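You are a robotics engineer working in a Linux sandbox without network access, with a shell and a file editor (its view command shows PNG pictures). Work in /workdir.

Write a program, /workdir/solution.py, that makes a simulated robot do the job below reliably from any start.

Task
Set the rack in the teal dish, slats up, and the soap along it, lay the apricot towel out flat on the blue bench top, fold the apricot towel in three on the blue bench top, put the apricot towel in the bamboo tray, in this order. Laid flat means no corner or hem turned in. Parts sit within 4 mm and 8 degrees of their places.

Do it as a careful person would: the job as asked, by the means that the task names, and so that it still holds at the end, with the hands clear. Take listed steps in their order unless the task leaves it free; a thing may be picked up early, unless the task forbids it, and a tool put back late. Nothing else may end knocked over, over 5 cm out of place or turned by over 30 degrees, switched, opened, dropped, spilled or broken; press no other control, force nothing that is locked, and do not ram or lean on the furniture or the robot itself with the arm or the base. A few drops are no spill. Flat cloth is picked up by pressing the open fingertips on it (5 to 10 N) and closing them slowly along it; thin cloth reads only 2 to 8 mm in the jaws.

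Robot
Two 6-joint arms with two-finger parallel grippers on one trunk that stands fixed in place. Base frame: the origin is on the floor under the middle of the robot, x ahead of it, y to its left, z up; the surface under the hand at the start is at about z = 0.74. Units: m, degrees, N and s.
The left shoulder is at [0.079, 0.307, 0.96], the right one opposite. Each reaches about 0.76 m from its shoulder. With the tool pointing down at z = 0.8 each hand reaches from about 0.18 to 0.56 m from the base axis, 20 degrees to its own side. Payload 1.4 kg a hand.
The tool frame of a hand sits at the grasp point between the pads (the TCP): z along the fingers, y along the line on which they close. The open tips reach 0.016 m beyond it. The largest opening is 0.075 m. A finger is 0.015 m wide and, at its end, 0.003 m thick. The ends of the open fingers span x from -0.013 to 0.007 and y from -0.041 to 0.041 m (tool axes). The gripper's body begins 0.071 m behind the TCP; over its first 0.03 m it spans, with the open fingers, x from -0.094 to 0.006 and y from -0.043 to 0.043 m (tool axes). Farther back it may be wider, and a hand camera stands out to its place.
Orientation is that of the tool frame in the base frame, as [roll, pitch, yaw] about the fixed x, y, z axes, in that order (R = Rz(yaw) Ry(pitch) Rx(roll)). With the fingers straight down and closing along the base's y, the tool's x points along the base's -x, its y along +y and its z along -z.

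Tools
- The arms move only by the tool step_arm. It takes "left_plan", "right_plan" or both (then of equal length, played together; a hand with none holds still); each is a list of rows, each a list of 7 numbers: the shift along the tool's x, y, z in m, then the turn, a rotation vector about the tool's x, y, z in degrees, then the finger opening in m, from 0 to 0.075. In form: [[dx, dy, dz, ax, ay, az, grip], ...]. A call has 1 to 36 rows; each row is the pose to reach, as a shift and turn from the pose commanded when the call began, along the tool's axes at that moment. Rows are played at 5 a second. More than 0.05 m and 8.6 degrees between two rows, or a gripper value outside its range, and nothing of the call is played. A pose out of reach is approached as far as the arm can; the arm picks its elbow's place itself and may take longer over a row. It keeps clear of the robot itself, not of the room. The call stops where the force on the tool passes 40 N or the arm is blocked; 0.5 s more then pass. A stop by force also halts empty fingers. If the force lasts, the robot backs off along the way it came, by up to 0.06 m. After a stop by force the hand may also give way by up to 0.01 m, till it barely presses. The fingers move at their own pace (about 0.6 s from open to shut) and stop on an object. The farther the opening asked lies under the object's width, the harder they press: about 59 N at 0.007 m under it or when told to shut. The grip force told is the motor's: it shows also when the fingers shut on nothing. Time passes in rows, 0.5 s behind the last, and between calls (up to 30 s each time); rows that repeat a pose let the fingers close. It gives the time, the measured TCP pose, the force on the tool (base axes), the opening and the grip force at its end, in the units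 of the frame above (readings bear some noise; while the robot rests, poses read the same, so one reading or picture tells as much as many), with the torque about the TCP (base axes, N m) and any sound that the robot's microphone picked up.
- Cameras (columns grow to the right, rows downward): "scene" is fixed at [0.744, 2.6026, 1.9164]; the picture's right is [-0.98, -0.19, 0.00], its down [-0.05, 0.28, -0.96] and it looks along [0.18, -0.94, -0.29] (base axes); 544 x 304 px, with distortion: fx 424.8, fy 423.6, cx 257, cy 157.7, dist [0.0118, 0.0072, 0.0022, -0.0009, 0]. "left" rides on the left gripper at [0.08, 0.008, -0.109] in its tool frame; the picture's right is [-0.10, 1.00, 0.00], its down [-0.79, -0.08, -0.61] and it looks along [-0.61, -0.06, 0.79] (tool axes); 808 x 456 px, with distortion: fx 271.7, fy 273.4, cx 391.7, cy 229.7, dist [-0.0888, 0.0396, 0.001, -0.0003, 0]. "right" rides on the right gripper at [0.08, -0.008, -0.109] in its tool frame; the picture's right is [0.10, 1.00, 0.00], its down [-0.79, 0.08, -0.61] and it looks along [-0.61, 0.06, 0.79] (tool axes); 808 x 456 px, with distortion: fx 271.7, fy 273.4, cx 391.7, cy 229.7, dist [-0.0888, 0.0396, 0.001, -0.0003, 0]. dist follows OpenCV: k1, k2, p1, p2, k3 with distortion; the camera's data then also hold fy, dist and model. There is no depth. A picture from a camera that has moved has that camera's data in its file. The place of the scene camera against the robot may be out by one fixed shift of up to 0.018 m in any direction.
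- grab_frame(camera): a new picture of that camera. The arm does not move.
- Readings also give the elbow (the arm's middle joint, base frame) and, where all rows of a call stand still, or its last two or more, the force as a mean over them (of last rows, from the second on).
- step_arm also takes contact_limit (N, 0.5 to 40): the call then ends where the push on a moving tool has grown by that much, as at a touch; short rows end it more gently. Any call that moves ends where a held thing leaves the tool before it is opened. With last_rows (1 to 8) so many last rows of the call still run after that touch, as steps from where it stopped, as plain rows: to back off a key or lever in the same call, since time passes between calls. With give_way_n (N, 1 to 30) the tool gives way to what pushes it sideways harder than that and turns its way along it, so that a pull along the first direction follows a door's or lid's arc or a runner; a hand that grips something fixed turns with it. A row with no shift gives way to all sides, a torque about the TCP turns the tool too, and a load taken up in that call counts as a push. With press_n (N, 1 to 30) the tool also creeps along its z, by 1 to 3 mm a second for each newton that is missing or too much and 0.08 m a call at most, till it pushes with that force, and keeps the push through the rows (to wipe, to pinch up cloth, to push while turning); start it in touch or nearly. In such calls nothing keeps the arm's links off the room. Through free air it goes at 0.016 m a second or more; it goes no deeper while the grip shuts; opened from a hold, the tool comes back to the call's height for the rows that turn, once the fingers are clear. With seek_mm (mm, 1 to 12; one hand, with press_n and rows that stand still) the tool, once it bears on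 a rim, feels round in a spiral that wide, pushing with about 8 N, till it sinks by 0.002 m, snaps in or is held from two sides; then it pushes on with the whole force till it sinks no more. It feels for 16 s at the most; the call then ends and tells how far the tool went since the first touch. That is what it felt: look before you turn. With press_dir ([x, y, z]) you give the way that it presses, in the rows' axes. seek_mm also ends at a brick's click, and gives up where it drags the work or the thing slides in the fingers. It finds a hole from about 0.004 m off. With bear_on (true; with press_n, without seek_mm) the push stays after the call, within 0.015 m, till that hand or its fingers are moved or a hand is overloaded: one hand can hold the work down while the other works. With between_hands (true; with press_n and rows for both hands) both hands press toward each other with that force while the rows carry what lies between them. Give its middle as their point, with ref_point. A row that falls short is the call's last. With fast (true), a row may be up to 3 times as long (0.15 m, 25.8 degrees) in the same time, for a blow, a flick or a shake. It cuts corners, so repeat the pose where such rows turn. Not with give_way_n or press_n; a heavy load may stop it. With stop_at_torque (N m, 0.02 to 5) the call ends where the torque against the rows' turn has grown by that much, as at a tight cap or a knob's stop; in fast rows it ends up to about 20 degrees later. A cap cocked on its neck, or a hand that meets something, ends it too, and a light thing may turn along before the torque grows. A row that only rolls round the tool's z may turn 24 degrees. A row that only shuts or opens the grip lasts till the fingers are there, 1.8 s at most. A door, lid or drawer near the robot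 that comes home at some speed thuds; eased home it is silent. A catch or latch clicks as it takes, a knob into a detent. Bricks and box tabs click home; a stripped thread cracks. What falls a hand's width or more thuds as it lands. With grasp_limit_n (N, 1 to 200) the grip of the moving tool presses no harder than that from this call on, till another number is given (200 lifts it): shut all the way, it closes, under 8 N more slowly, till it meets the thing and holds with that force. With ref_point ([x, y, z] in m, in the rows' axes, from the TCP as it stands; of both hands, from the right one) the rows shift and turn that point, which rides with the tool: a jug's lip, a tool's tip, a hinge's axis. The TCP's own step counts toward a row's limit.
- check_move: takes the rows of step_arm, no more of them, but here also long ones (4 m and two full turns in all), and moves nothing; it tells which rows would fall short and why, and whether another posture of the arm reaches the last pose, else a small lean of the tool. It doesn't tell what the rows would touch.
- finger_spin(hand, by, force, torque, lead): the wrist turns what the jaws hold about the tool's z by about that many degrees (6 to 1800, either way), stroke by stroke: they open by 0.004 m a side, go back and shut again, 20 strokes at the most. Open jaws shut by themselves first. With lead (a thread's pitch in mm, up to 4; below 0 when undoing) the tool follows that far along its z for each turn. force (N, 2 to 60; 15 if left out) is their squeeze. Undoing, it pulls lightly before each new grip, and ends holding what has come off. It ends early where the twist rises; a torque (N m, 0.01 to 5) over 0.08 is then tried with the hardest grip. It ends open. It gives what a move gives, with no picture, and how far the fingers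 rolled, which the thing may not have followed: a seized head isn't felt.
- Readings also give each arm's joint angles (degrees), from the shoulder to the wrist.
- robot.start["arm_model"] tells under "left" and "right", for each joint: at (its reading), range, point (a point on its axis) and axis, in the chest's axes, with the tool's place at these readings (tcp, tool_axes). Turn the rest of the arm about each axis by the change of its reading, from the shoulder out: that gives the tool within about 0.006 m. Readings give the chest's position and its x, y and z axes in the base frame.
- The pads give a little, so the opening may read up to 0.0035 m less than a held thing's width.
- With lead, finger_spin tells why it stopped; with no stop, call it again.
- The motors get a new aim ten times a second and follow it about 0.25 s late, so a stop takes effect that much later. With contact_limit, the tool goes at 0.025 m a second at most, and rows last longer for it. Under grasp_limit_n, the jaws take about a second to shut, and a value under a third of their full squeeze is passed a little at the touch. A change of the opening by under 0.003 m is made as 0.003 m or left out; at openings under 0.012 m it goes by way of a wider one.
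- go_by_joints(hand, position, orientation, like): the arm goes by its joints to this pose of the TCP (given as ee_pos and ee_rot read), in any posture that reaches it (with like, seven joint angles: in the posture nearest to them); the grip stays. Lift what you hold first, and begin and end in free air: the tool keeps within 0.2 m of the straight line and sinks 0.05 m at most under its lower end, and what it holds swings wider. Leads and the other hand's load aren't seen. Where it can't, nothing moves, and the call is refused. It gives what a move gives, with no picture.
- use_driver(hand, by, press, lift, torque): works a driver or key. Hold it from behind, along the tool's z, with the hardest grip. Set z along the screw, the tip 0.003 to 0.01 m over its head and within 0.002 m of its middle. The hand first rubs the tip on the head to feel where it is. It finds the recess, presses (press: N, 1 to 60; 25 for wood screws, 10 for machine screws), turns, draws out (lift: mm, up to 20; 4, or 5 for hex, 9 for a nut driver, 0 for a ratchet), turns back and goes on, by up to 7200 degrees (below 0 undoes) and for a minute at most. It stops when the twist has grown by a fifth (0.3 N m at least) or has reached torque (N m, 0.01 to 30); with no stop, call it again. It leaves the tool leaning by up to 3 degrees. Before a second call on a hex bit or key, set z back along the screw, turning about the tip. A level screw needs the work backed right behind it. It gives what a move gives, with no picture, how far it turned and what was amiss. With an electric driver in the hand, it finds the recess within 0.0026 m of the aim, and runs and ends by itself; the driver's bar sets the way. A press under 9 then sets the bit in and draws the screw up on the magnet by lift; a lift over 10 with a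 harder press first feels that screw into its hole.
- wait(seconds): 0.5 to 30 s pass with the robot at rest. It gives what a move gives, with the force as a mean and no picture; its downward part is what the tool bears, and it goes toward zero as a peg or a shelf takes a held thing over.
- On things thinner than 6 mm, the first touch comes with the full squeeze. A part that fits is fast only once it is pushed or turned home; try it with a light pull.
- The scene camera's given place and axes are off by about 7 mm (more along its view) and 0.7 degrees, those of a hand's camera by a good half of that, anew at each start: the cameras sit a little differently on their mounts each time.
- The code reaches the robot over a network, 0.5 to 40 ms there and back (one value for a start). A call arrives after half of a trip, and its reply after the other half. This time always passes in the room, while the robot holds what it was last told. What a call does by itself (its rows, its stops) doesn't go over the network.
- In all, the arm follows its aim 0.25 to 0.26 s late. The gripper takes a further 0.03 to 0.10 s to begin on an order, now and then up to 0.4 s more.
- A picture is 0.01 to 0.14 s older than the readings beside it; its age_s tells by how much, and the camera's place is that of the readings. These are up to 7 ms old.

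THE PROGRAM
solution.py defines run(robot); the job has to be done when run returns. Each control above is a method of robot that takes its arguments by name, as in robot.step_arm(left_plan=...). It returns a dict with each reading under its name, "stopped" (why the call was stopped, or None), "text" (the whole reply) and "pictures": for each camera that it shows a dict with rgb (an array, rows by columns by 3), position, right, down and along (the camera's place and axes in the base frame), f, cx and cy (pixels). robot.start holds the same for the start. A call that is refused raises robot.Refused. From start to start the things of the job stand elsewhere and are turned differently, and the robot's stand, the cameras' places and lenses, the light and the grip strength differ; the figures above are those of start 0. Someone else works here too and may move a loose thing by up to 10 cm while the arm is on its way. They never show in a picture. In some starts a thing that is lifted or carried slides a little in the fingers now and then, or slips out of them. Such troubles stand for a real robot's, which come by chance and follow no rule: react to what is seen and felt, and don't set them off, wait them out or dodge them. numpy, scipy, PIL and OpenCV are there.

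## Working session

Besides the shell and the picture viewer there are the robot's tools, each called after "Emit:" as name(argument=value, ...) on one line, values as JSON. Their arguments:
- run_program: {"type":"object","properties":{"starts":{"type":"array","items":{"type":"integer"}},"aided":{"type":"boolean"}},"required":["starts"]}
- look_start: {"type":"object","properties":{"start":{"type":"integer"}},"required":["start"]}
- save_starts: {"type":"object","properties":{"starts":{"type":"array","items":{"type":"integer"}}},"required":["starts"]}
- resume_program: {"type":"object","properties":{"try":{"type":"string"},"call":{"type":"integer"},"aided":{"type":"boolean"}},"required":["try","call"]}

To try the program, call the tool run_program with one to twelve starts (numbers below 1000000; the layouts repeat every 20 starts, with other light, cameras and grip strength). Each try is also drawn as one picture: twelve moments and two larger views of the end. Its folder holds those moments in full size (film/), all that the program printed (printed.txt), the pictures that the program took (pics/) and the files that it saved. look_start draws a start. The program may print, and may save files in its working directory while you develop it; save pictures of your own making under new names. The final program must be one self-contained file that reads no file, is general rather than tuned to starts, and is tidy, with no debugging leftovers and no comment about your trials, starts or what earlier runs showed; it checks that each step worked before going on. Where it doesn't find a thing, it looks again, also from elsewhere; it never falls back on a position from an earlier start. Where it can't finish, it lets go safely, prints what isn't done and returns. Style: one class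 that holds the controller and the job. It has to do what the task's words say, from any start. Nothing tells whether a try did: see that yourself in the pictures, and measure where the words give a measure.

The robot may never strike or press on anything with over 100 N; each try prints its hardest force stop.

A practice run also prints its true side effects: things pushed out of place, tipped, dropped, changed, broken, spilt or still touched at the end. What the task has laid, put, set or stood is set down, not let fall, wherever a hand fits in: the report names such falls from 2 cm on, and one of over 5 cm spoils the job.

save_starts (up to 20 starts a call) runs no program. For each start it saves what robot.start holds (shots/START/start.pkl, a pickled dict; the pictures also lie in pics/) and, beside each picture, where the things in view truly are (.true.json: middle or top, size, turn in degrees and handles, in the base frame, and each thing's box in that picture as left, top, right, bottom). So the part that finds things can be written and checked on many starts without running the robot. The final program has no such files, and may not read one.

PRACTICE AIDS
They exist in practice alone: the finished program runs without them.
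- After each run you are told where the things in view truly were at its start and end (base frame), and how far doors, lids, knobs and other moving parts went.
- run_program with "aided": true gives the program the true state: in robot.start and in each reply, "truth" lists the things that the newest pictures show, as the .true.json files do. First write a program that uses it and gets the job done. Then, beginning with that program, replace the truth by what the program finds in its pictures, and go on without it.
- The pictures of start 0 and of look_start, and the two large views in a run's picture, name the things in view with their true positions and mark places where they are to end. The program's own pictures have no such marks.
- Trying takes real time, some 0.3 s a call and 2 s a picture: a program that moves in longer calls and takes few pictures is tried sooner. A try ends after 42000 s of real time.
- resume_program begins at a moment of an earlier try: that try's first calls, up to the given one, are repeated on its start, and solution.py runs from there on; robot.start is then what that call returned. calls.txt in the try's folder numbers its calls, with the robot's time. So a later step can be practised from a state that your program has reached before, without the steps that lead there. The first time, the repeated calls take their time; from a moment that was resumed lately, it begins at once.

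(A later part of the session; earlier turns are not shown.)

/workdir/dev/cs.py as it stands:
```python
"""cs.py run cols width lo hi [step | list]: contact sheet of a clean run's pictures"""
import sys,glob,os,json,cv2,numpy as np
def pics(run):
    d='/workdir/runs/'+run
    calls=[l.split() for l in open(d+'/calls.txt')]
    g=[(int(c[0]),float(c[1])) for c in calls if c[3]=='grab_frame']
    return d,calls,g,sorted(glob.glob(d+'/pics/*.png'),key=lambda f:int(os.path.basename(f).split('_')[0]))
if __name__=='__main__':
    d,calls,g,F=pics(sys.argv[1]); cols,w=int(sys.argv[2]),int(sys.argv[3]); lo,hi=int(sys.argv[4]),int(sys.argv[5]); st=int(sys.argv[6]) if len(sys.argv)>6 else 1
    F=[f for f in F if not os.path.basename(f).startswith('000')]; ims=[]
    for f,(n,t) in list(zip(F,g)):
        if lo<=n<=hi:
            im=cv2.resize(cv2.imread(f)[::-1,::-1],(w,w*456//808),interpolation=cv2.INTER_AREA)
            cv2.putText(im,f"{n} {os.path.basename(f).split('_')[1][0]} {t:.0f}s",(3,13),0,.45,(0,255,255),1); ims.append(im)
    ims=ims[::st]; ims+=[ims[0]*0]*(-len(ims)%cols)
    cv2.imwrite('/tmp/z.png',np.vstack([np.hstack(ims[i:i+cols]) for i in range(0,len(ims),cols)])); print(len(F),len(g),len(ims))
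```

```bash
cd /workdir; cp dev/clean61.py solution.py; cd dev; cat rp.py; cat tl.py; cat /tmp/v2.py; cat /tmp/t1.py
```

```text
"""vision-only replay of a clean run: writes p*.pkl like the harness does, so that relook.load works"""
import sys,pickle,json,glob,os
sys.path.insert(0,'/workdir/dev')
from core import *
from cs import pics
from multiprocessing import Pool
class R:
    def grab_frame(s,camera): return {'pictures':{camera:s.pic}}
def go(run):
    d,calls,g,F=pics(run); F=[f for f in F if not os.path.basename(f).startswith('000')]
    r=R(); r.start=pickle.load(open('/workdir/shots/%s/start.pkl'%run.split('start')[1],'rb')); r.start.pop('truth',None); J=BenchJob(r)
    def feed(f):
        h=os.path.basename(f)[:-4].split('_')[1]; p=json.load(open(f[:-3]+'json')); p['rgb']=cv2.imread(f)[...,::-1].copy(); r.pic=p
        A=J.picture_axes(p)@J.mount[h][1].T
        J.reading[h+'_ee_pos']=np.array(p['position'])-A@J.mount[h][0]; J.reading[h+'_ee_rot']=Rotation.from_matrix(A).as_euler('xyz',degrees=True); return h
    J.place_bench([J.take_view(feed(f)) for f in F[:2]])
    for i,f in enumerate(F[2:]):
        h=feed(f); n=g[i+2][0]
        if i==6: J.on_bench-={'rack','soap'}; J.tips_known=set(HANDS)
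        if 'basket' in J.on_bench and i>6 and 'basket' in J.found and np.linalg.norm((J.tip(h)-J.thing('basket')[0])[:2])<.06 and J.tip(h)[2]<.85 and h=='right': last=True
        else: last=False
        before={k:pickle.loads(pickle.dumps(v)) for k,v in J.__dict__.items() if k not in('robot','reading')}
        before['reading']={k:v for k,v in J.reading.items() if k not in('pictures','text')}
        J.look(h)
        if last: J.on_bench.discard('basket')
        pickle.dump(dict(pic=r.pic,cam=h,job=before,truth={}),open(f'{d}/p{n:03d}_{h}.pkl','wb'))
    return run,J.thing('dish')[0].round(3),J.thing('tray')[0].round(3)
if __name__=='__main__':
    for x in Pool(2).imap(go,[os.path.basename(d) for d in sorted(glob.glob('/workdir/runs/'+sys.argv[1]))]): print(*x,flush=True)
"""tl.py glob: timeline of inspections of clean runs, with top views -> /tmp/tl_RUN_n.png"""
from relook import *
from cs import pics
import os
from multiprocessing import Pool
def top(J,views,mid,h,half=(.19,.28),res=.002):
    X,Y=np.meshgrid(mid[0]+np.arange(half[0],-half[0],-res),mid[1]+np.arange(half[1],-half[1],-res),indexing='ij')
    P=np.c_[X.ravel(),Y.ravel(),np.full(X.size,TOP+h)]; out=np.zeros((X.size,3)); best=np.zeros(X.size)
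    for v in views:
        px=J.project(v,P).reshape(*X.shape,2); c=J.sample(v.relative,px).reshape(-1,3)*[140,165,185]
        ok=((px>2)&(px<[805,453])).all(2).ravel()&(J.sample(v.mask['gripper'].astype(np.float32),px).ravel()<.5)
        w=ok*np.linalg.norm(P-v.place,axis=1)**-3; out[w>best]=c[w>best]; best=np.maximum(best,w)
    return out.reshape(*X.shape,3).clip(0,255).astype(np.uint8)
def go(run):
    d,calls,g,F=pics(run); T=dict(g); H={a[0]:os.path.basename(f)[:-4].split('_')[1][0] for a,f in zip(g,F[3:])}; out=[]; ims=[]
    for n in sorted(T):
        if n<15: continue
        if [H.get(n+k) for k in (0,1,3,4)]==list('lrlr'):
            L=[load(run,n+k) for k in (0,1,3,4)]; J=L[-1][0]; V=[l[1] for l in L]; w=J.measure(J.chart(V)); 
            if w is None: out.append(f'{n} {T[n]:.0f}s none'); continue
            fl=J.lies_flat(w,.94); f=J.measure(J.chart(V,.012)) if w.area<.06 else None
            s=f'{n} {T[n]:.0f}s '+('span %.3f depth %.3f fill %.2f folded %s'%(f.span,f.depth,f.area/f.span/f.depth,J.is_folded(f)) if f else 'share %.3f span %.3f depth %.3f diag %.3f curl %.3f flat %s'%(w.area/np.prod(TOWEL),w.span,w.depth,w.diagonal,J.curl(w),fl))
            out.append(s); im=top(J,V,w.middle,.012 if f else .003); tag=('F+' if J.is_folded(f) else 'F-') if f else '%.3f%s'%(w.area/np.prod(TOWEL),'+' if fl else '-')
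        elif [H.get(n+k) for k in (0,2,4)]==list('lll') and n+6 not in T:
            L=[load(run,n+k) for k in (0,2,4)]; J=L[-1][0]; V=[l[1] for l in L]
            if V[0].tool[0][1]<.25 or V[0].tool[0][2]<.9: continue
            f=J.measure(J.chart(V,.018))
            if f is None: out.append(f'{n} tray none'); continue
            o=max(J.distance('tray',c) for c in f.corners.values())
            out.append(f'{n} {T[n]:.0f}s TRAY span %.3f depth %.3f fill %.2f folded %s out %.3f'%(f.span,f.depth,f.area/f.span/f.depth,J.is_folded(f),o)); im=top(J,V,J.thing('tray')[0],.018); tag='T+' if J.is_folded(f) and o<.008 else 'T-'
        else: continue
        im=np.ascontiguousarray(im[...,::-1]); cv2.putText(im,f'{run[-3:]} {n} {T[n]:.0f}s {tag}',(3,13),0,.45,(0,0,0),3); cv2.putText(im,f'{run[-3:]} {n} {T[n]:.0f}s {tag}',(3,13),0,.45,(0,255,255),1); ims.append(im[:190,:280])
    return run,out,ims
if __name__=='__main__':
    A=[]
    for run,out,ims in Pool(2).imap(go,[os.path.basename(d) for d in sorted(glob.glob('/workdir/runs/'+sys.argv[1]))]):
        print(run); print('\n'.join('   '+o for o in out)); A+=ims
    for k in range(0,len(A),49):
        ims=A[k:k+49]; ims+=[ims[0]*0]*(-len(ims)%7); cv2.imwrite(f'/tmp/z{k//49}.png',np.vstack([np.hstack(ims[i:i+7]) for i in range(0,len(ims),7)]))
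from tl import *
ims=[]
for d in sorted(glob.glob('/workdir/runs/'+sys.argv[1])):
    run=os.path.basename(d); d,calls,g,F=pics(run); N=[a[0] for a in g]; last=-9
    pos={a[0]:(json.load(open(f[:-3]+'json'))['position'],'left' in f) for a,f in zip(g,F[3:])} if (json:=__import__('json')) else 0
    for n in N:
        if n>100 and n-last>8 and all(n+k in pos and pos[n+k][1] and pos[n+k][0][1]>.25 and pos[n+k][0][2]>1.0 for k in (0,2,4)):
            Q=[load(run,n+k) for k in (0,2,4)]; J=Q[-1][0]; V=[q[1] for q in Q]; f=J.measure(J.chart(V,.018))
            if V[0].tool[0][1]<.25 or f is None: continue
            last=n; o=max(J.distance('tray',c) for c in f.corners.values()); p,R=J.thing('tray'); R=rot(2,wrap(heading(R[:,0]),180))
            im=np.ascontiguousarray(top(J,V,p,.018,(.19,.15),.001)[...,::-1]); e=(f.middle-p)@R
            cv2.putText(im,f'{run[-3:]} {n} {f.span:.3f} {f.depth:.3f} out {o*1e3:.0f}',(3,13),0,.45,(0,0,0),1)
            cv2.putText(im,f'off {e[0]*1e3:.0f} {e[1]*1e3:.0f} yaw {wrap(heading(f.ahead)-heading(R[:,0]),90):.0f}',(3,372),0,.45,(0,0,0),1); ims.append(im[:380,:300])
ims+=[ims[0]*0]*(-len(ims)%6); cv2.imwrite('/tmp/z.png',np.vstack([np.hstack(ims[i:i+6]) for i in range(0,len(ims),6)]))
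from relook import *
from cs import pics
import os
for d in sorted(glob.glob('/workdir/runs/'+sys.argv[1])):
    run=os.path.basename(d); d,calls,g,F=pics(run); o=[]; last=None
    for n,t in g[2:]:
        p=pickle.load(open(glob.glob(f'{d}/p{n:03d}_*.pkl')[0],'rb')); J=BenchJob.__new__(BenchJob); J.__dict__.update(p['job'])
        tip=J.tip(p['cam']); h=tip[2]-TOP
        k='D' if np.linalg.norm((tip-J.thing('dish')[0])[:2])<.04 and h<.13 else 'B' if np.linalg.norm((tip-J.thing('basket')[0])[:2])<.07 and h<.1 else '.'
        if k!=last and k!='.': o.append(f' {k}{n}@{t:.0f}')
        elif k=='D': o.append('+')
        last=k
    print(run[-3:],''.join(o))
```

Emit:
save_starts(starts=[623,625,626,629,630,632,633,634,635,637,638,639])

```text
shots/623: start.pkl, pics/000_scene.true.json, pics/000_right.true.json, pics/000_left.true.json
shots/625: start.pkl, pics/000_scene.true.json, pics/000_right.true.json, pics/000_left.true.json
shots/626: start.pkl, pics/000_scene.true.json, pics/000_right.true.json, pics/000_left.true.json
shots/629: start.pkl, pics/000_scene.true.json, pics/000_right.true.json, pics/000_left.true.json
shots/630: start.pkl, pics/000_scene.true.json, pics/000_right.true.json, pics/000_left.true.json
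shots/632: start.pkl, pics/000_scene.true.json, pics/000_right.true.json, pics/000_left.true.json
shots/633: start.pkl, pics/000_scene.true.json, pics/000_right.true.json, pics/000_left.true.json
shots/634: start.pkl, pics/000_scene.true.json, pics/000_right.true.json, pics/000_left.true.json
shots/635: start.pkl, pics/000_scene.true.json, pics/000_right.true.json, pics/000_left.true.json
shots/637: start.pkl, pics/000_scene.true.json, pics/000_right.true.json, pics/000_left.true.json
shots/638: start.pkl, pics/000_scene.true.json, pics/000_right.true.json, pics/000_left.true.json
shots/639: start.pkl, pics/000_scene.true.json, pics/000_right.true.json, pics/000_left.true.json
```

```bash
cd /workdir/dev; export PYTHONPATH=$PYTHONPATH:.:/tmp; time python3 rp.py '061_*'; python3 tl.py '061_*'; python3 /tmp/v2.py '061_*'; python3 /tmp/t1.py '061_*'
```

```text
061_start623 [ 0.344 -0.042  0.74 ] [0.42  0.459 0.74 ]
061_start625 [0.447 0.021 0.74 ] [0.527 0.516 0.74 ]
061_start626 [ 0.332 -0.115  0.74 ] [0.434 0.385 0.74 ]
061_start629 [ 0.351 -0.135  0.74 ] [0.472 0.363 0.74 ]
061_start630 [ 0.376 -0.026  0.74 ] [0.464 0.471 0.74 ]
061_start632 [ 0.347 -0.027  0.74 ] [0.432 0.494 0.74 ]
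061_start633 [0.447 0.021 0.74 ] [0.505 0.506 0.74 ]
061_start634 [ 0.268 -0.089  0.74 ] [0.371 0.472 0.74 ]
061_start635 [ 0.444 -0.113  0.74 ] [0.524 0.382 0.74 ]
061_start637 [ 0.351 -0.069  0.74 ] [0.473 0.462 0.74 ]
061_start638 [ 0.369 -0.096  0.74 ] [0.488 0.395 0.74 ]
061_start639 [0.439 0.047 0.74 ] [0.538 0.553 0.74 ]
061_start623
   220 327s share 0.990 span 0.437 depth 0.279 diag 0.506 curl 0.000 flat True
   255 395s span 0.281 depth 0.169 fill 0.93 folded False
   258 399s span 0.281 depth 0.169 fill 0.93 folded False
   261 403s span 0.278 depth 0.167 fill 0.93 folded True
   398 683s share 0.979 span 0.433 depth 0.268 diag 0.505 curl 0.001 flat True
   433 749s span 0.283 depth 0.156 fill 0.98 folded True
061_start625
   307 430s share 0.954 span 0.441 depth 0.270 diag 0.496 curl 0.005 flat True
   335 487s share 0.996 span 0.442 depth 0.276 diag 0.509 curl 0.002 flat True
   373 555s span 0.288 depth 0.161 fill 0.95 folded True
   399 607s TRAY span 0.156 depth 0.280 fill 0.97 folded True out 0.002
061_start626
   147 202s span 0.410 depth 0.153 fill 0.84 folded False
   194 301s share 0.641 span 0.406 depth 0.238 diag 0.430 curl 0.004 flat False
   302 516s share 0.978 span 0.432 depth 0.278 diag 0.504 curl 0.001 flat True
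   337 585s span 0.278 depth 0.166 fill 0.95 folded True
061_start629
   147 203s span 0.396 depth 0.196 fill 0.71 folded False
   194 299s share 0.522 span 0.386 depth 0.239 diag 0.416 curl 0.003 flat False
   260 435s share 0.986 span 0.434 depth 0.280 diag 0.506 curl 0.004 flat True
   296 500s span 0.287 depth 0.154 fill 0.95 folded True
061_start630
   142 182s share 0.658 span 0.407 depth 0.219 diag 0.417 curl 0.002 flat False
   189 277s share 0.850 span 0.432 depth 0.262 diag 0.469 curl 0.001 flat False
   225 349s share 0.856 span 0.440 depth 0.260 diag 0.463 curl 0.001 flat False
   293 484s share 0.989 span 0.434 depth 0.281 diag 0.505 curl 0.003 flat True
   328 550s span 0.282 depth 0.165 fill 0.94 folded True
061_start632
   148 210s span 0.431 depth 0.151 fill 0.85 folded False
   235 371s span 0.391 depth 0.156 fill 0.79 folded False
   282 464s share 0.655 span 0.428 depth 0.241 diag 0.433 curl 0.002 flat False
   335 579s share 0.968 span 0.428 depth 0.272 diag 0.492 curl 0.002 flat True
   370 644s span 0.282 depth 0.158 fill 0.96 folded True
061_start633
   139 191s span 0.424 depth 0.158 fill 0.77 folded False
   188 283s share 0.977 span 0.444 depth 0.271 diag 0.498 curl 0.002 flat True
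   228 356s span 0.279 depth 0.155 fill 0.92 folded False
   231 360s span 0.280 depth 0.155 fill 0.91 folded False
   234 364s span 0.272 depth 0.152 fill 0.93 folded False
   370 608s span 0.389 depth 0.236 fill 0.60 folded False
   428 723s share 0.727 span 0.411 depth 0.218 diag 0.441 curl 0.012 flat False
   475 815s share 0.790 span 0.437 depth 0.240 diag 0.454 curl 0.003 flat False
   542 949s share 0.636 span 0.430 depth 0.230 diag 0.407 curl 0.015 flat False
   600 1056s span 0.441 depth 0.150 fill 0.80 folded False
   649 1149s share 0.681 span 0.424 depth 0.231 diag 0.434 curl 0.005 flat False
061_start634
   142 213s span 0.428 depth 0.188 fill 0.68 folded False
   217 366s span 0.407 depth 0.147 fill 0.69 folded False
   271 473s share 0.970 span 0.434 depth 0.274 diag 0.503 curl 0.002 flat True
   322 565s span 0.278 depth 0.152 fill 0.97 folded True
061_start635
   167 197s span 0.429 depth 0.162 fill 0.77 folded False
   242 326s share 0.927 span 0.435 depth 0.265 diag 0.499 curl 0.003 flat False
   270 382s share 0.927 span 0.435 depth 0.260 diag 0.500 curl 0.008 flat False
   298 437s share 0.915 span 0.438 depth 0.260 diag 0.490 curl 0.002 flat False
   325 496s share 0.930 span 0.436 depth 0.261 diag 0.480 curl 0.003 flat False
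   397 637s share 0.892 span 0.431 depth 0.255 diag 0.476 curl 0.002 flat False
   424 690s share 0.933 span 0.440 depth 0.264 diag 0.491 curl 0.001 flat False
   452 747s share 0.872 span 0.432 depth 0.247 diag 0.482 curl 0.004 flat False
   498 851s share 0.522 span 0.425 depth 0.195 diag 0.426 curl 0.008 flat False
   545 940s share 0.966 span 0.439 depth 0.269 diag 0.500 curl 0.002 flat True
   564 965s TRAY span 0.171 depth 0.146 fill 0.94 folded False out 0.279
   614 1057s share 0.900 span 0.404 depth 0.269 diag 0.476 curl 0.003 flat False
   660 1151s share 0.893 span 0.429 depth 0.260 diag 0.487 curl 0.002 flat False
   687 1209s share 0.969 span 0.437 depth 0.272 diag 0.498 curl 0.001 flat True
   704 1233s TRAY span 0.192 depth 0.157 fill 0.93 folded False out 0.319
   725 1276s span 0.273 depth 0.164 fill 0.95 folded True
061_start637
   124 166s span 0.439 depth 0.158 fill 0.81 folded False
   171 269s share 0.998 span 0.437 depth 0.283 diag 0.500 curl 0.002 flat True
   217 355s span 0.278 depth 0.159 fill 0.96 folded True
061_start638
   128 162s share 0.563 span 0.414 depth 0.186 diag 0.423 curl 0.005 flat False
   204 311s share 0.976 span 0.428 depth 0.283 diag 0.499 curl 0.002 flat True
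   241 379s span 0.283 depth 0.175 fill 0.94 folded True
061_start639
   195 222s span 0.400 depth 0.141 fill 0.86 folded False
   245 318s share 0.885 span 0.431 depth 0.262 diag 0.479 curl 0.002 flat False
   273 374s share 0.827 span 0.437 depth 0.247 diag 0.471 curl 0.002 flat False
   320 463s share 0.951 span 0.438 depth 0.265 diag 0.498 curl 0.001 flat True
   348 516s share 0.905 span 0.436 depth 0.261 diag 0.483 curl 0.004 flat False
   376 572s share 0.960 span 0.445 depth 0.266 diag 0.494 curl 0.001 flat True
   414 642s span 0.277 depth 0.153 fill 0.96 folded True
   439 691s TRAY span 0.149 depth 0.278 fill 0.96 folded True out -0.011
623  D28@27+++++++++ D92@85+++ B109@101 D226@334 D404@690 D462@806
625  D28@28+++++++++++ D102@94+++++ B130@118 D342@498 D403@612
626  D31@30+++ D58@55+++ B70@65 D308@524 D367@638
629  D24@23+++++ D63@54++++ B80@68 D267@445 D325@550
630  D28@28++++ D63@60+++++ B85@77 D299@492 D357@603
632  D27@29+++++ D63@63+++ B80@77 D341@587 D400@699
633  D30@29++++ D61@60+++ B77@76 D195@296
634  D27@28+++ D64@72+++ B81@88 D277@481 D351@618
635  D26@27++++++++ D88@78++++ B106@92 D552@950 D694@1220
637  D26@26++++ D54@52+++ B73@70 D177@276 D246@407
638  D27@28+++ D59@55+++ B75@69 D210@318 D274@445
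639  D27@26++++++++++++ D104@86++++++++ B144@125 D383@582 D443@698
real	1m0.831s
user	1m41.428s
sys	0m9.159s
```

View /tmp/z.png

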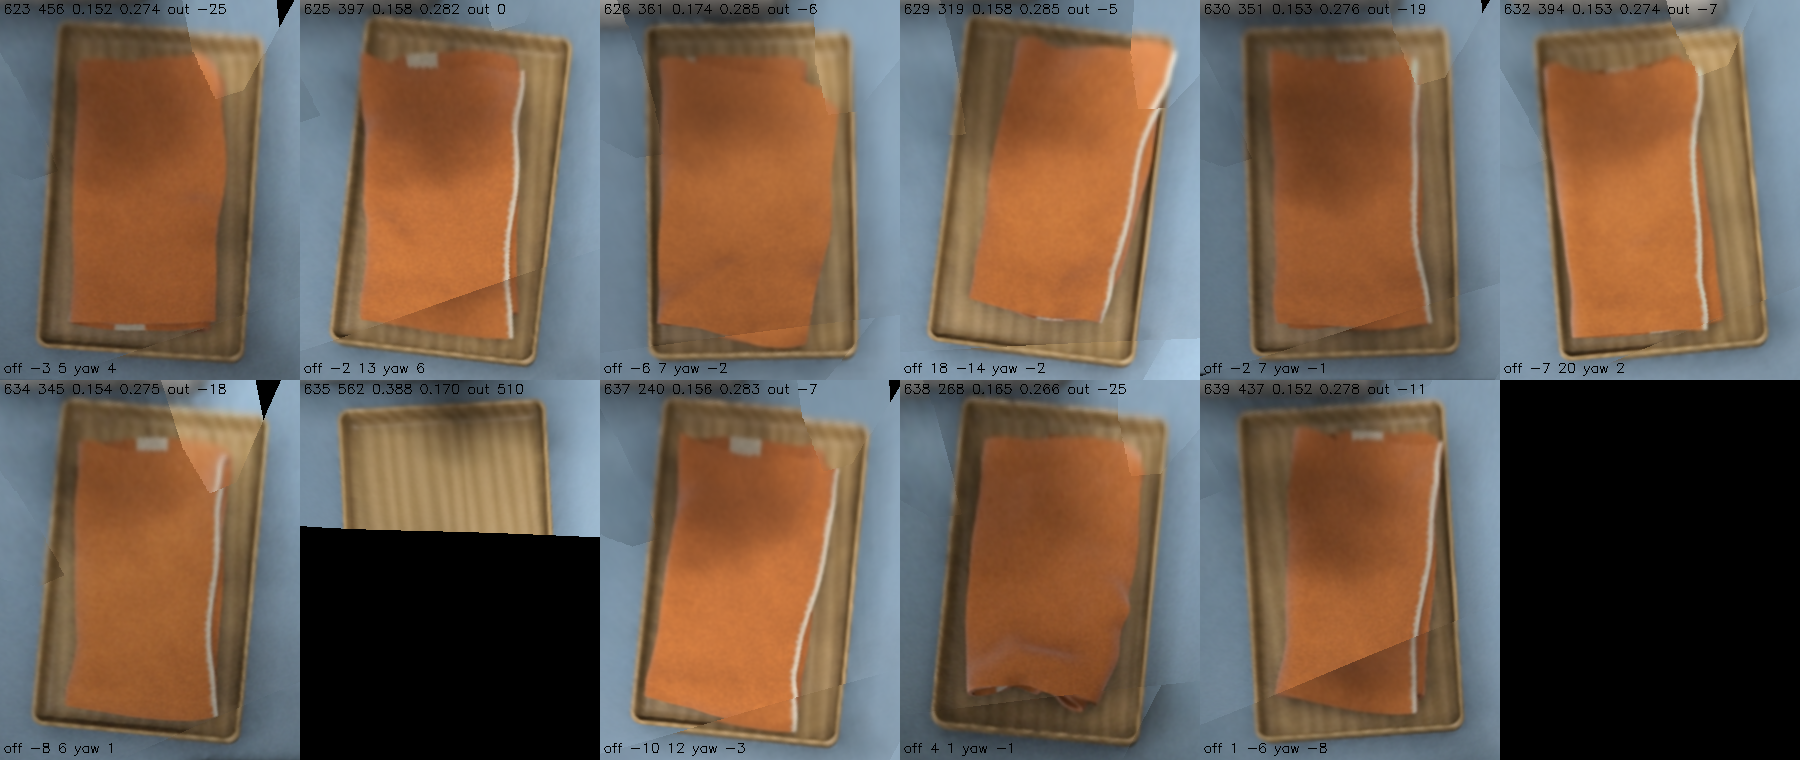

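View /tmp/z0.png

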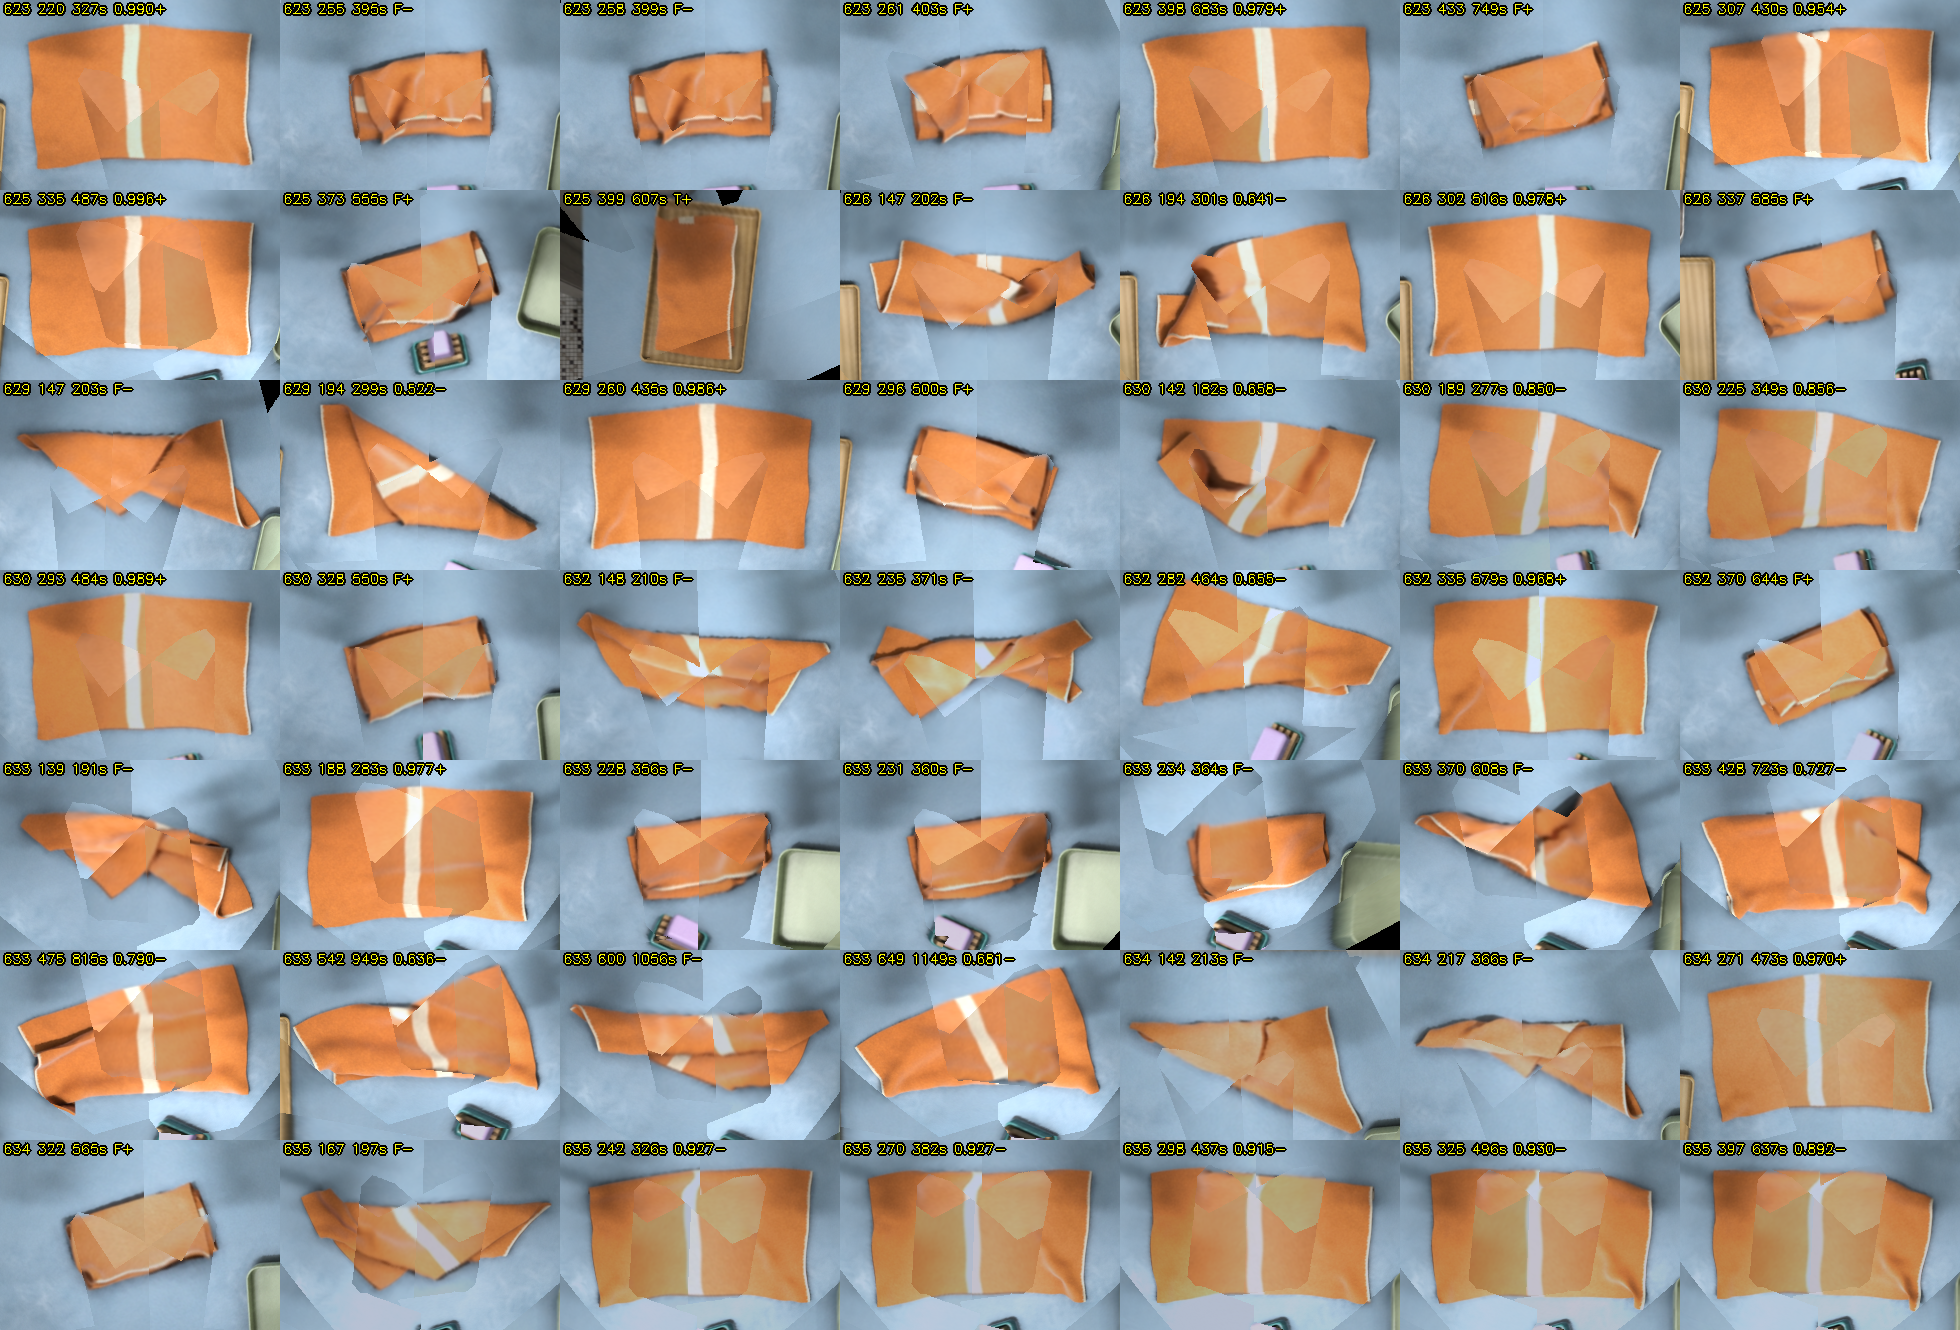

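```bash
cd /workdir/dev; cat part6_spread.py
```

```text
    # ------------------------------------------------------------------ laying the towel out

    def free_spot(self, size, yaw, wish):
        """The middle of a rectangle on the bench, as little beyond and beside a wished place as the things around allow."""
        grid = np.array([[x, y, 0.0] for x in np.linspace(-0.5, 0.5, 10) for y in np.linspace(-0.5, 0.5, 16)]) * [*size, 0]
        shifts = np.array([[x, y, 0.0] for x in np.arange(0.0, 0.2, 0.005) for y in np.arange(-0.16, 0.165, 0.01)])
        points = at(wish, 0.0) + shifts[:, None] + grid @ rot(2, yaw).T
        gaps = {name: self.distance(name, points).min(1) for name in STANDING}
        lack = sum(weight * np.maximum(0.0, margin - gaps[name]) for name, margin, weight in
                   (("dish", 0.027, 12), ("tray", 0.018, 12), ("basket", 0.018, 12), ("basket", 0.045, 0.9)))
        return at(wish, 0.0) + shifts[(lack + shifts[:, 0] + 0.5 * np.abs(shifts[:, 1])).argmin()]

    def site(self):
        """The middle of the towel's near edge when it lies flat, with the end away from the dish in reach of both hands."""
        x, y, _ = self.thing("dish")[0]
        aside = (0.06 + 0.5 * max(0.0, x - 0.37)) * (1 if y > -0.07 else -1)
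        return self.free_spot(TOWEL[::-1], 0.0, (0.44 + TOWEL[1] / 2, aside)) - [TOWEL[1] / 2, 0, 0]

    @staticmethod
    def farthest(site, half, reach):
        """How far beyond the site both hands get, that far to its sides, with a reach from their shoulders."""
        return SHOULDER["left"][0] + np.sqrt(reach ** 2 - (SHOULDER["left"][1] - half + abs(site[1])) ** 2) - site[0]

    def turn_line(self, ends, attitudes):
        """Lead both hands to new points, turning the towel between them as a line that grows no longer than at its ends."""
        (a0, b0), (a1, b1) = [self.tip(hand) for hand in HANDS], [ends[hand] for hand in HANDS]
        d0, d1 = a0 - b0, a1 - b1
        paths = {hand: [] for hand in HANDS}
        for t in np.arange(1, 9) / 8:
            angle = np.arctan2(d0[2], d0[1]) * (1 - t) + np.arctan2(d1[2], d1[1]) * t
            length = np.hypot(*d0[1:]) * (1 - t) + np.hypot(*d1[1:]) * t
            span = np.array([d0[0] * (1 - t) + d1[0] * t, length * np.cos(angle), length * np.sin(angle)]) * (1 - 0.2 * t * (1 - t))
            for hand in HANDS:
                paths[hand].append((a0 + b0) / 2 * (1 - t) + (a1 + b1) / 2 * t + SIDE[hand] * span / 2)
        return self.sweep(paths, attitudes)

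    def apart(self):
        return np.linalg.norm(self.tip("left") - self.tip("right"))

    def lead_edge(self, middles, attitudes, speed, half, skew=0.0):
        """Lead the middle of the level edge between the hands along points; tells whether both hold on."""
        if self.both_hold():
            self.sweep({hand: [middle + half * SIDE[hand] * rot(2, skew)[:, 1] for middle in middles] for hand in HANDS}, attitudes, speed)
        return self.both_hold()

    def hand_over(self, hand):
        """With both hands on the hanging towel, bring them level and let go with the other one."""
        site, half = self.site(), 0.45 * self.apart()
        self.turn_line({h: at(site + [0.1, half * SIDE[h], 0], 0.3) for h in HANDS}, {h: (40, SIDEWAYS[h], 0) for h in HANDS})
        if self.has_cloth(hand):
            self.let_go([OTHER[hand]])

    def make_room(self, hand):
        """Take a free hand out of the middle of the bench."""
        if self.tip(hand)[1] * SIDE[hand] < 0.17:
            self.rise([hand], 0.13)
            self.move(hand, *self.air_pose(hand, at((0.42, 0.24 * SIDE[hand]), 0.22), 40), OPEN)

    def hang(self, hand, lean=0.0):
        """Let the towel hang from a hand alone, clear of the bench; tells whether it does."""
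        tip, top = self.tip(hand), at(HANG[hand], HANG_HEIGHT - 0.0005 * abs(lean))
        ahead, height = max(self.site()[0] + 0.08, top[0]), tip[2] - TOP
        path = [top]
        if height < 0.4:
            self.make_room(OTHER[hand])
            path = [at(tip, max(0.1, height)), at((ahead, 0.7 * tip[1]), max(0.33, height)), at((ahead, 0.3 * tip[1]), 0.55), top]
        if lean or np.linalg.norm(tip - top) > 0.04:
            self.sweep({hand: path}, {hand: (60, SIDEWAYS[hand], lean)}, 0.16)
        return self.has_cloth(hand) and np.linalg.norm(self.tip(hand) - top) < 0.05

    def set_down(self, hand):
        """Lay what a hand has of the towel loosely on the bench, and let go."""
        self.make_room(OTHER[hand])
        site = self.site() + [0.0, 0.05 * SIDE[hand], 0.0]
        height = max(0.1, self.tip(hand)[2] - TOP)
        steps = ((0.08, height), (0.08, min(height, 0.3)), (0.14, 0.06))
        self.sweep({hand: [at(self.tip(hand), height), *(at(site + [ahead, 0, 0], up) for ahead, up in steps)]}, {hand: (0, 0, 0)})
        self.let_go([hand])

    def lay_flap(self):
        """With the towel held by two opposite corners, lay it down so that its free corners trail toward the robot."""
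        site, half = self.site(), min(self.apart(), 0.48) / 2
        far = min(0.22, self.farthest(site, half, 0.72))
        attitudes = {hand: (55, SIDEWAYS[hand], 0) for hand in HANDS}
        self.turn_line({hand: at(site + [0, half * SIDE[hand], 0], 0.33) for hand in HANDS}, attitudes)
        self.note("spread")
        return self.lead_edge([at(site + [ahead, 0, 0], up) for ahead, up in ((0.005, 0.245), (0.055, 0.18), (far, 0.065))], attitudes, 0.12, half)

    def corner_pose(self, hand, corner, hem=None, deeper=0.0):
        """The TCP pose for pinching a corner that lies on the bench: across its diagonal, or across the hem with that heading."""
        place, inward, _ = corner
        if hem is None:
            return self.pinch_pose(hand, place + (0.034 + deeper) * rot(2, inward)[:, 0], inward + 90 + 12 * SIDE[hand])
        sense = np.sign(wrap(hem - inward, 180))
        tip = place + (0.017 + deeper) * rot(2, inward - 45 * sense)[:, 0] + 0.02 * rot(2, inward + 45 * sense)[:, 0]
        return self.pinch_pose(hand, tip, inward - 22 * sense)

    def hover(self, hand, place, axes):
        """Go over a TCP pose at the bench, with the fingers out of the camera's way, and look: the chart."""
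        above = place + [0, 0, 0.055] - 0.025 * unit(axes[:, 0] * [-1, -1, 0])
        self.rise([hand], 0.08)
        self.follow({hand: [(above + [0, 0, 0.04], axes, OPEN), (above, axes, OPEN)]}, hold=1)
        return self.chart([self.look(hand)])

    def corners_near(self, hand, point):
        """The corners that lie flat around a point and point toward the robot."""
        corners = self.corners_in(self.chart(self.views_of({hand: point})))
        self.note("corners", corners)
        return [corner for corner in corners if abs(corner[1]) < 100]

    def take_corner(self, hand, corners, near, within, hem=None):
        """Pinch up the plainest of the corners that lie within some distance of a point; tells whether the hand has it."""
        corners = [c for c in corners if np.linalg.norm(c[0] - near) < within and self.corner_pose(hand, c, hem)]
        corner = min(corners, key=lambda c: np.linalg.norm(c[0] - near) - 2 * c[2], default=None)
        for attempt in range(4 if corner else 0):
            again = self.same_corner(self.corners_in(self.hover(hand, *self.corner_pose(hand, corner, hem)), 0.2), corner, 0.035)
            self.note("again", [again] if again else [])
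            if again and self.corner_pose(hand, again, hem):
                corner = again
            elif attempt or hem is None:
                return False
            pose = self.corner_pose(hand, corner, hem, 0.0035 * attempt)
            if pose and self.pinch(hand, *pose, 0.05 if hem is None else 0.046) and self.width(hand) < 0.007:
                self.hold[hand], self.clamp[hand] = "flat", rot(2, -corner[1]) @ pose[1]
                return True
            self.let_go([hand])
        return False

    def take_near_corner(self, hand, towel):
        """Pinch up the towel's near corner on a hand's side, if it lies flat."""
        near = towel.corners[-1, SIDE[hand]]
        return self.take_corner(hand, self.corners_near(hand, near), near, 0.07)

    def draw_nearer(self, hand, point):
        """Rake cloth that lies too far out for a pinch toward the robot, with shut fingertips."""
        back = unit((SHOULDER[hand] - point) * [1, 1, 0])
        self.rise([hand], 0.12)
        self.follow({hand: [(*self.air_pose(hand, at(point, height), 0, SIDEWAYS[hand]), 0.0) for height in (0.12, 0.04)]})
        axes = self.pose(hand)[1]
        rows = [[float(v) for v in (*(axes.T @ back * length), 0, 0, 0, 0)] for length in np.r_[[0.0] * 12, np.arange(1, 9) * 0.011]]
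        self.step(**{hand + "_plan": rows}, press_n=5, press_dir=[float(v) for v in -axes[2]])
        self.move(hand, self.pose(hand)[0] + [0, 0, 0.1], opening=OPEN)

    def take_anywhere(self, towel):
        """Pinch the towel up wherever a hand gets at it."""
        depth = cv2.distanceTransform(towel.chart.cloth, cv2.DIST_L2, 3) * CELL
        cells = np.argwhere(depth[::5, ::5] > min(0.022, 0.7 * depth.max())) * 5
        points = np.c_[towel.chart.origin + cells * CELL, np.full(len(cells), TOP)]
        outline = towel.chart.outlines[0].astype(np.float32)
        points = [p for p in points if cv2.pointPolygonTest(outline, (p[0], p[1]), False) > 0 and self.distance("dish", p) > 0.045
                  and min(abs(self.distance(name, p)) for name in ("tray", "basket")) > 0.035]
        options = sorted(((np.linalg.norm((p - SHOULDER[hand])[:2]), hand, p) for p in points for hand in HANDS), key=lambda o: o[0])
        if not options:
            raise RuntimeError("the towel lies where no hand gets at it")
        poses = [(hand, self.pinch_pose(hand, point)) for _, hand, point in options[:72:6]]
        poses = [(hand, pose) for hand, pose in poses if pose]
        if not poses:
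            self.draw_nearer(*options[0][1:])
        for hand, pose in poses[::3]:
            self.make_room(OTHER[hand])
            self.hover(hand, pose[0] + [0, 0, 0.03], pose[1])
            if self.pinch(hand, *pose, 0.055, pile=0.035):
                self.hold[hand] = "anywhere"
                return
            self.let_go([hand])

    def take_hold(self, towel, relaid):
        """Pinch up both near corners of a towel that lies nearly flat, else one corner, else any part of it.

        relaid: how often it was just laid by its near corners. If that doesn't help, one of them is only a crease.
        """
        share = towel.area / np.prod(TOWEL)
        if share > 0.8 and abs(towel.span - TOWEL[0]) < 0.04 and relaid < (3 if share > 0.9 else 1):
            for hand in HANDS:
                self.take_near_corner(hand, towel)
        corners = [c for c in self.corners_in(towel.chart) if abs(c[1]) < 100]
        for corner in sorted(corners, key=lambda c: c[0][0] - 3 * c[2])[:2]:
            hand = "left" if corner[0][1] > 0 else "right"
            if not any(self.hold.values()):
                self.make_room(OTHER[hand])
                self.take_corner(hand, [corner], corner[0], 0.01)
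        if not any(self.hold.values()):
            self.take_anywhere(towel)

    def edge_attitude(self, hand, tip, skew=0.0):
        """How a hand at a point is turned so as not to twist its corner, while the edge between the hands is that far askew."""
        if self.hold[hand] == "hanging":
            return 50, SIDEWAYS[hand], 0
        axes = rot(2, skew - 45 * SIDE[hand]) @ self.clamp[hand]
        tilt, roll, lean = self.attitude(hand, tip - axes @ TIP, axes)
        return max(tilt, 0.0), np.clip(roll, -86, 86), 0.6 * lean

    def lay_down(self):
        """Let the towel hang by both corners of a long edge, lay it down and let go.

        By corners that were pinched up flat, it is drawn toward the robot and comes to lie flat;
        its free edge grazes the bench first, so that it trails and doesn't curl under.
        Else it is drawn away, so that its free corners lie flat within reach.
        """
        site, half = self.site(), TOWEL[0] / 2 - 0.03
        ends = {hand: at(site + [0.13, half * SIDE[hand], 0], 0.34) for hand in HANDS}
        attitudes = {hand: self.edge_attitude(hand, ends[hand]) for hand in HANDS}
        self.turn_line(ends, attitudes)
        self.note("curtain")
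        if "hanging" in self.hold.values():
            steps = (0.0, 0.31), (0.0, 0.27), (0.03, 0.21), (0.12, 0.11), (min(0.23, self.farthest(site, half, 0.71)), 0.055)
        else:
            far = min(0.37, self.farthest(site, half, 0.77))
            steps = (far, 0.28), (far, 0.25), (0.65 * far, 0.18), (0.085, 0.06), (0.05, 0.035), (0.025, 0.028), (0.025, 0.012)
        middles = [at(site + [ahead, 0, 0], up) for ahead, up in steps]
        if self.lead_edge(middles[:1], attitudes, 0.13, half) and self.lead_edge(middles[1:], attitudes, 0.11, half):
            self.note("laid")
            self.let_go(HANDS, 0.05)

    def both_hold(self):
        return all(self.has_cloth(hand) for hand in HANDS)

    def find_second_corner(self, holder, misses):
        """One step from a hold with one hand toward both corners of a long edge; tells whether it got on."""
        taker = OTHER[holder]
        if not (self.hang(holder, (0, 30, -30)[misses % 3] * SIDE[holder]) and self.take_lowest(taker)):
            return False
        self.note("taken", round(self.apart(), 3))
        if self.hold[holder] == "anywhere" or self.apart() < 0.42:
            self.hand_over(taker)
            return True
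        if not self.lay_flap():
            return False
        self.let_go([taker])
        self.note("flap")
        site = self.site()
        places = {hand: site + [0.06, 0.125 * SIDE[hand], 0] for hand in HANDS}
        corners = self.corners_near(taker, places[taker] - [0.02, 0, 0])
        if not self.take_corner(taker, corners, places[taker], 0.1):
            if misses or self.hold[holder] == "hanging":
                self.let_go([holder])
            return False
        if self.hold[holder] == "hanging" and not any(np.linalg.norm(c[0] - places[holder]) < 0.1 for c in corners):
            # The other flap is rolled up; it unrolls when the towel hangs from the new corner alone.
            self.let_go([holder])
            return True
        # The other flap may lie over the edge between the hands: it falls off when that edge is steep.
        low = at((site[0] + 0.1, self.tip(taker)[1]), 0.07)
        ends = {taker: low, holder: low + [0.02, 0.14 * SIDE[holder], 0.35]}
        self.turn_line(ends, {hand: self.edge_attitude(hand, ends[hand]) for hand in HANDS})
        self.note("steep")
        return True

    def find_towel(self):
        """Measure the towel where it is laid out; look over the whole bench if it isn't there."""
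        towel = self.inspect(self.site() + [TOWEL[1] / 2, 0, 0], TOWEL[1])
        if towel is None or towel.area < 0.012:
            towel = self.measure(self.chart(list(self.lookouts("right"))))
        if towel is None:
            raise RuntimeError("the towel is not to be seen")
        return towel

    def curl(self, towel):
        """By how much a part of the towel's far edge stands up, as inspect's views from behind and from the sides differ on it."""
        charts = [self.chart([view]) for view in towel.chart.views]
        gains = []
        for aside in (-0.19, -0.12, -0.04, 0.04, 0.12, 0.19):
            mark = towel.middle + aside * towel.across + TOWEL[1] / 2 * towel.ahead
            ends = [self.edge_near(chart, mark, towel.ahead) for chart in charts]
            pairs = [(a - b) @ towel.ahead for a, b in zip(ends[:2], ends[2:]) if a is not None and b is not None]
            gains += [np.mean(pairs)] if pairs else []
        return max(gains) - np.median(gains) if gains else 0.0

    def lies_flat(self, towel, share=0.96):
        """Whether that share of the towel shows, with no corner or hem turned in, on the bare bench top."""
        clear = all(self.distance(name, np.array(list(towel.corners.values()))).min() > -0.003 for name in STANDING)
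        return (clear and towel.area > share * np.prod(TOWEL) and towel.diagonal > np.hypot(*TOWEL) - 0.028
                and towel.span > TOWEL[0] - 0.03 and towel.depth > TOWEL[1] - 0.005 and self.curl(towel) < 0.007)

    def spread_out(self):
        """Lay the towel out flat anew, from wherever it is; gives its measures."""
        misses, relaid, share, touched = 0, 0, 0.967, False
        while self.reading["time_s"] < PATIENCE:
            for hand in HANDS:
                if self.hold[hand] and not self.has_cloth(hand):
                    self.let_go([hand])
            holders = [hand for hand in HANDS if self.hold[hand]]
            self.note("round", self.hold)
            if len(holders) == 2:
                self.lay_down()
            elif holders and misses < 4:
                misses = 0 if self.find_second_corner(holders[0], misses) else misses + 1
            elif holders:
                self.set_down(holders[0])
            elif "basket" in self.on_bench:
                self.take_from_basket()
                self.on_bench.discard("basket")
            else:
                towel = self.find_towel()
                if touched and self.lies_flat(towel, share):
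                    return towel
                if self.lies_flat(towel, 0.925):
                    share = max(0.93, share - 0.007)  # the cameras' scale is not known better than this
                self.take_hold(towel, relaid)
                misses, relaid = 0, (relaid + 1) * all(self.hold.values())
            touched = True
        raise RuntimeError("the towel would not lie flat")
```

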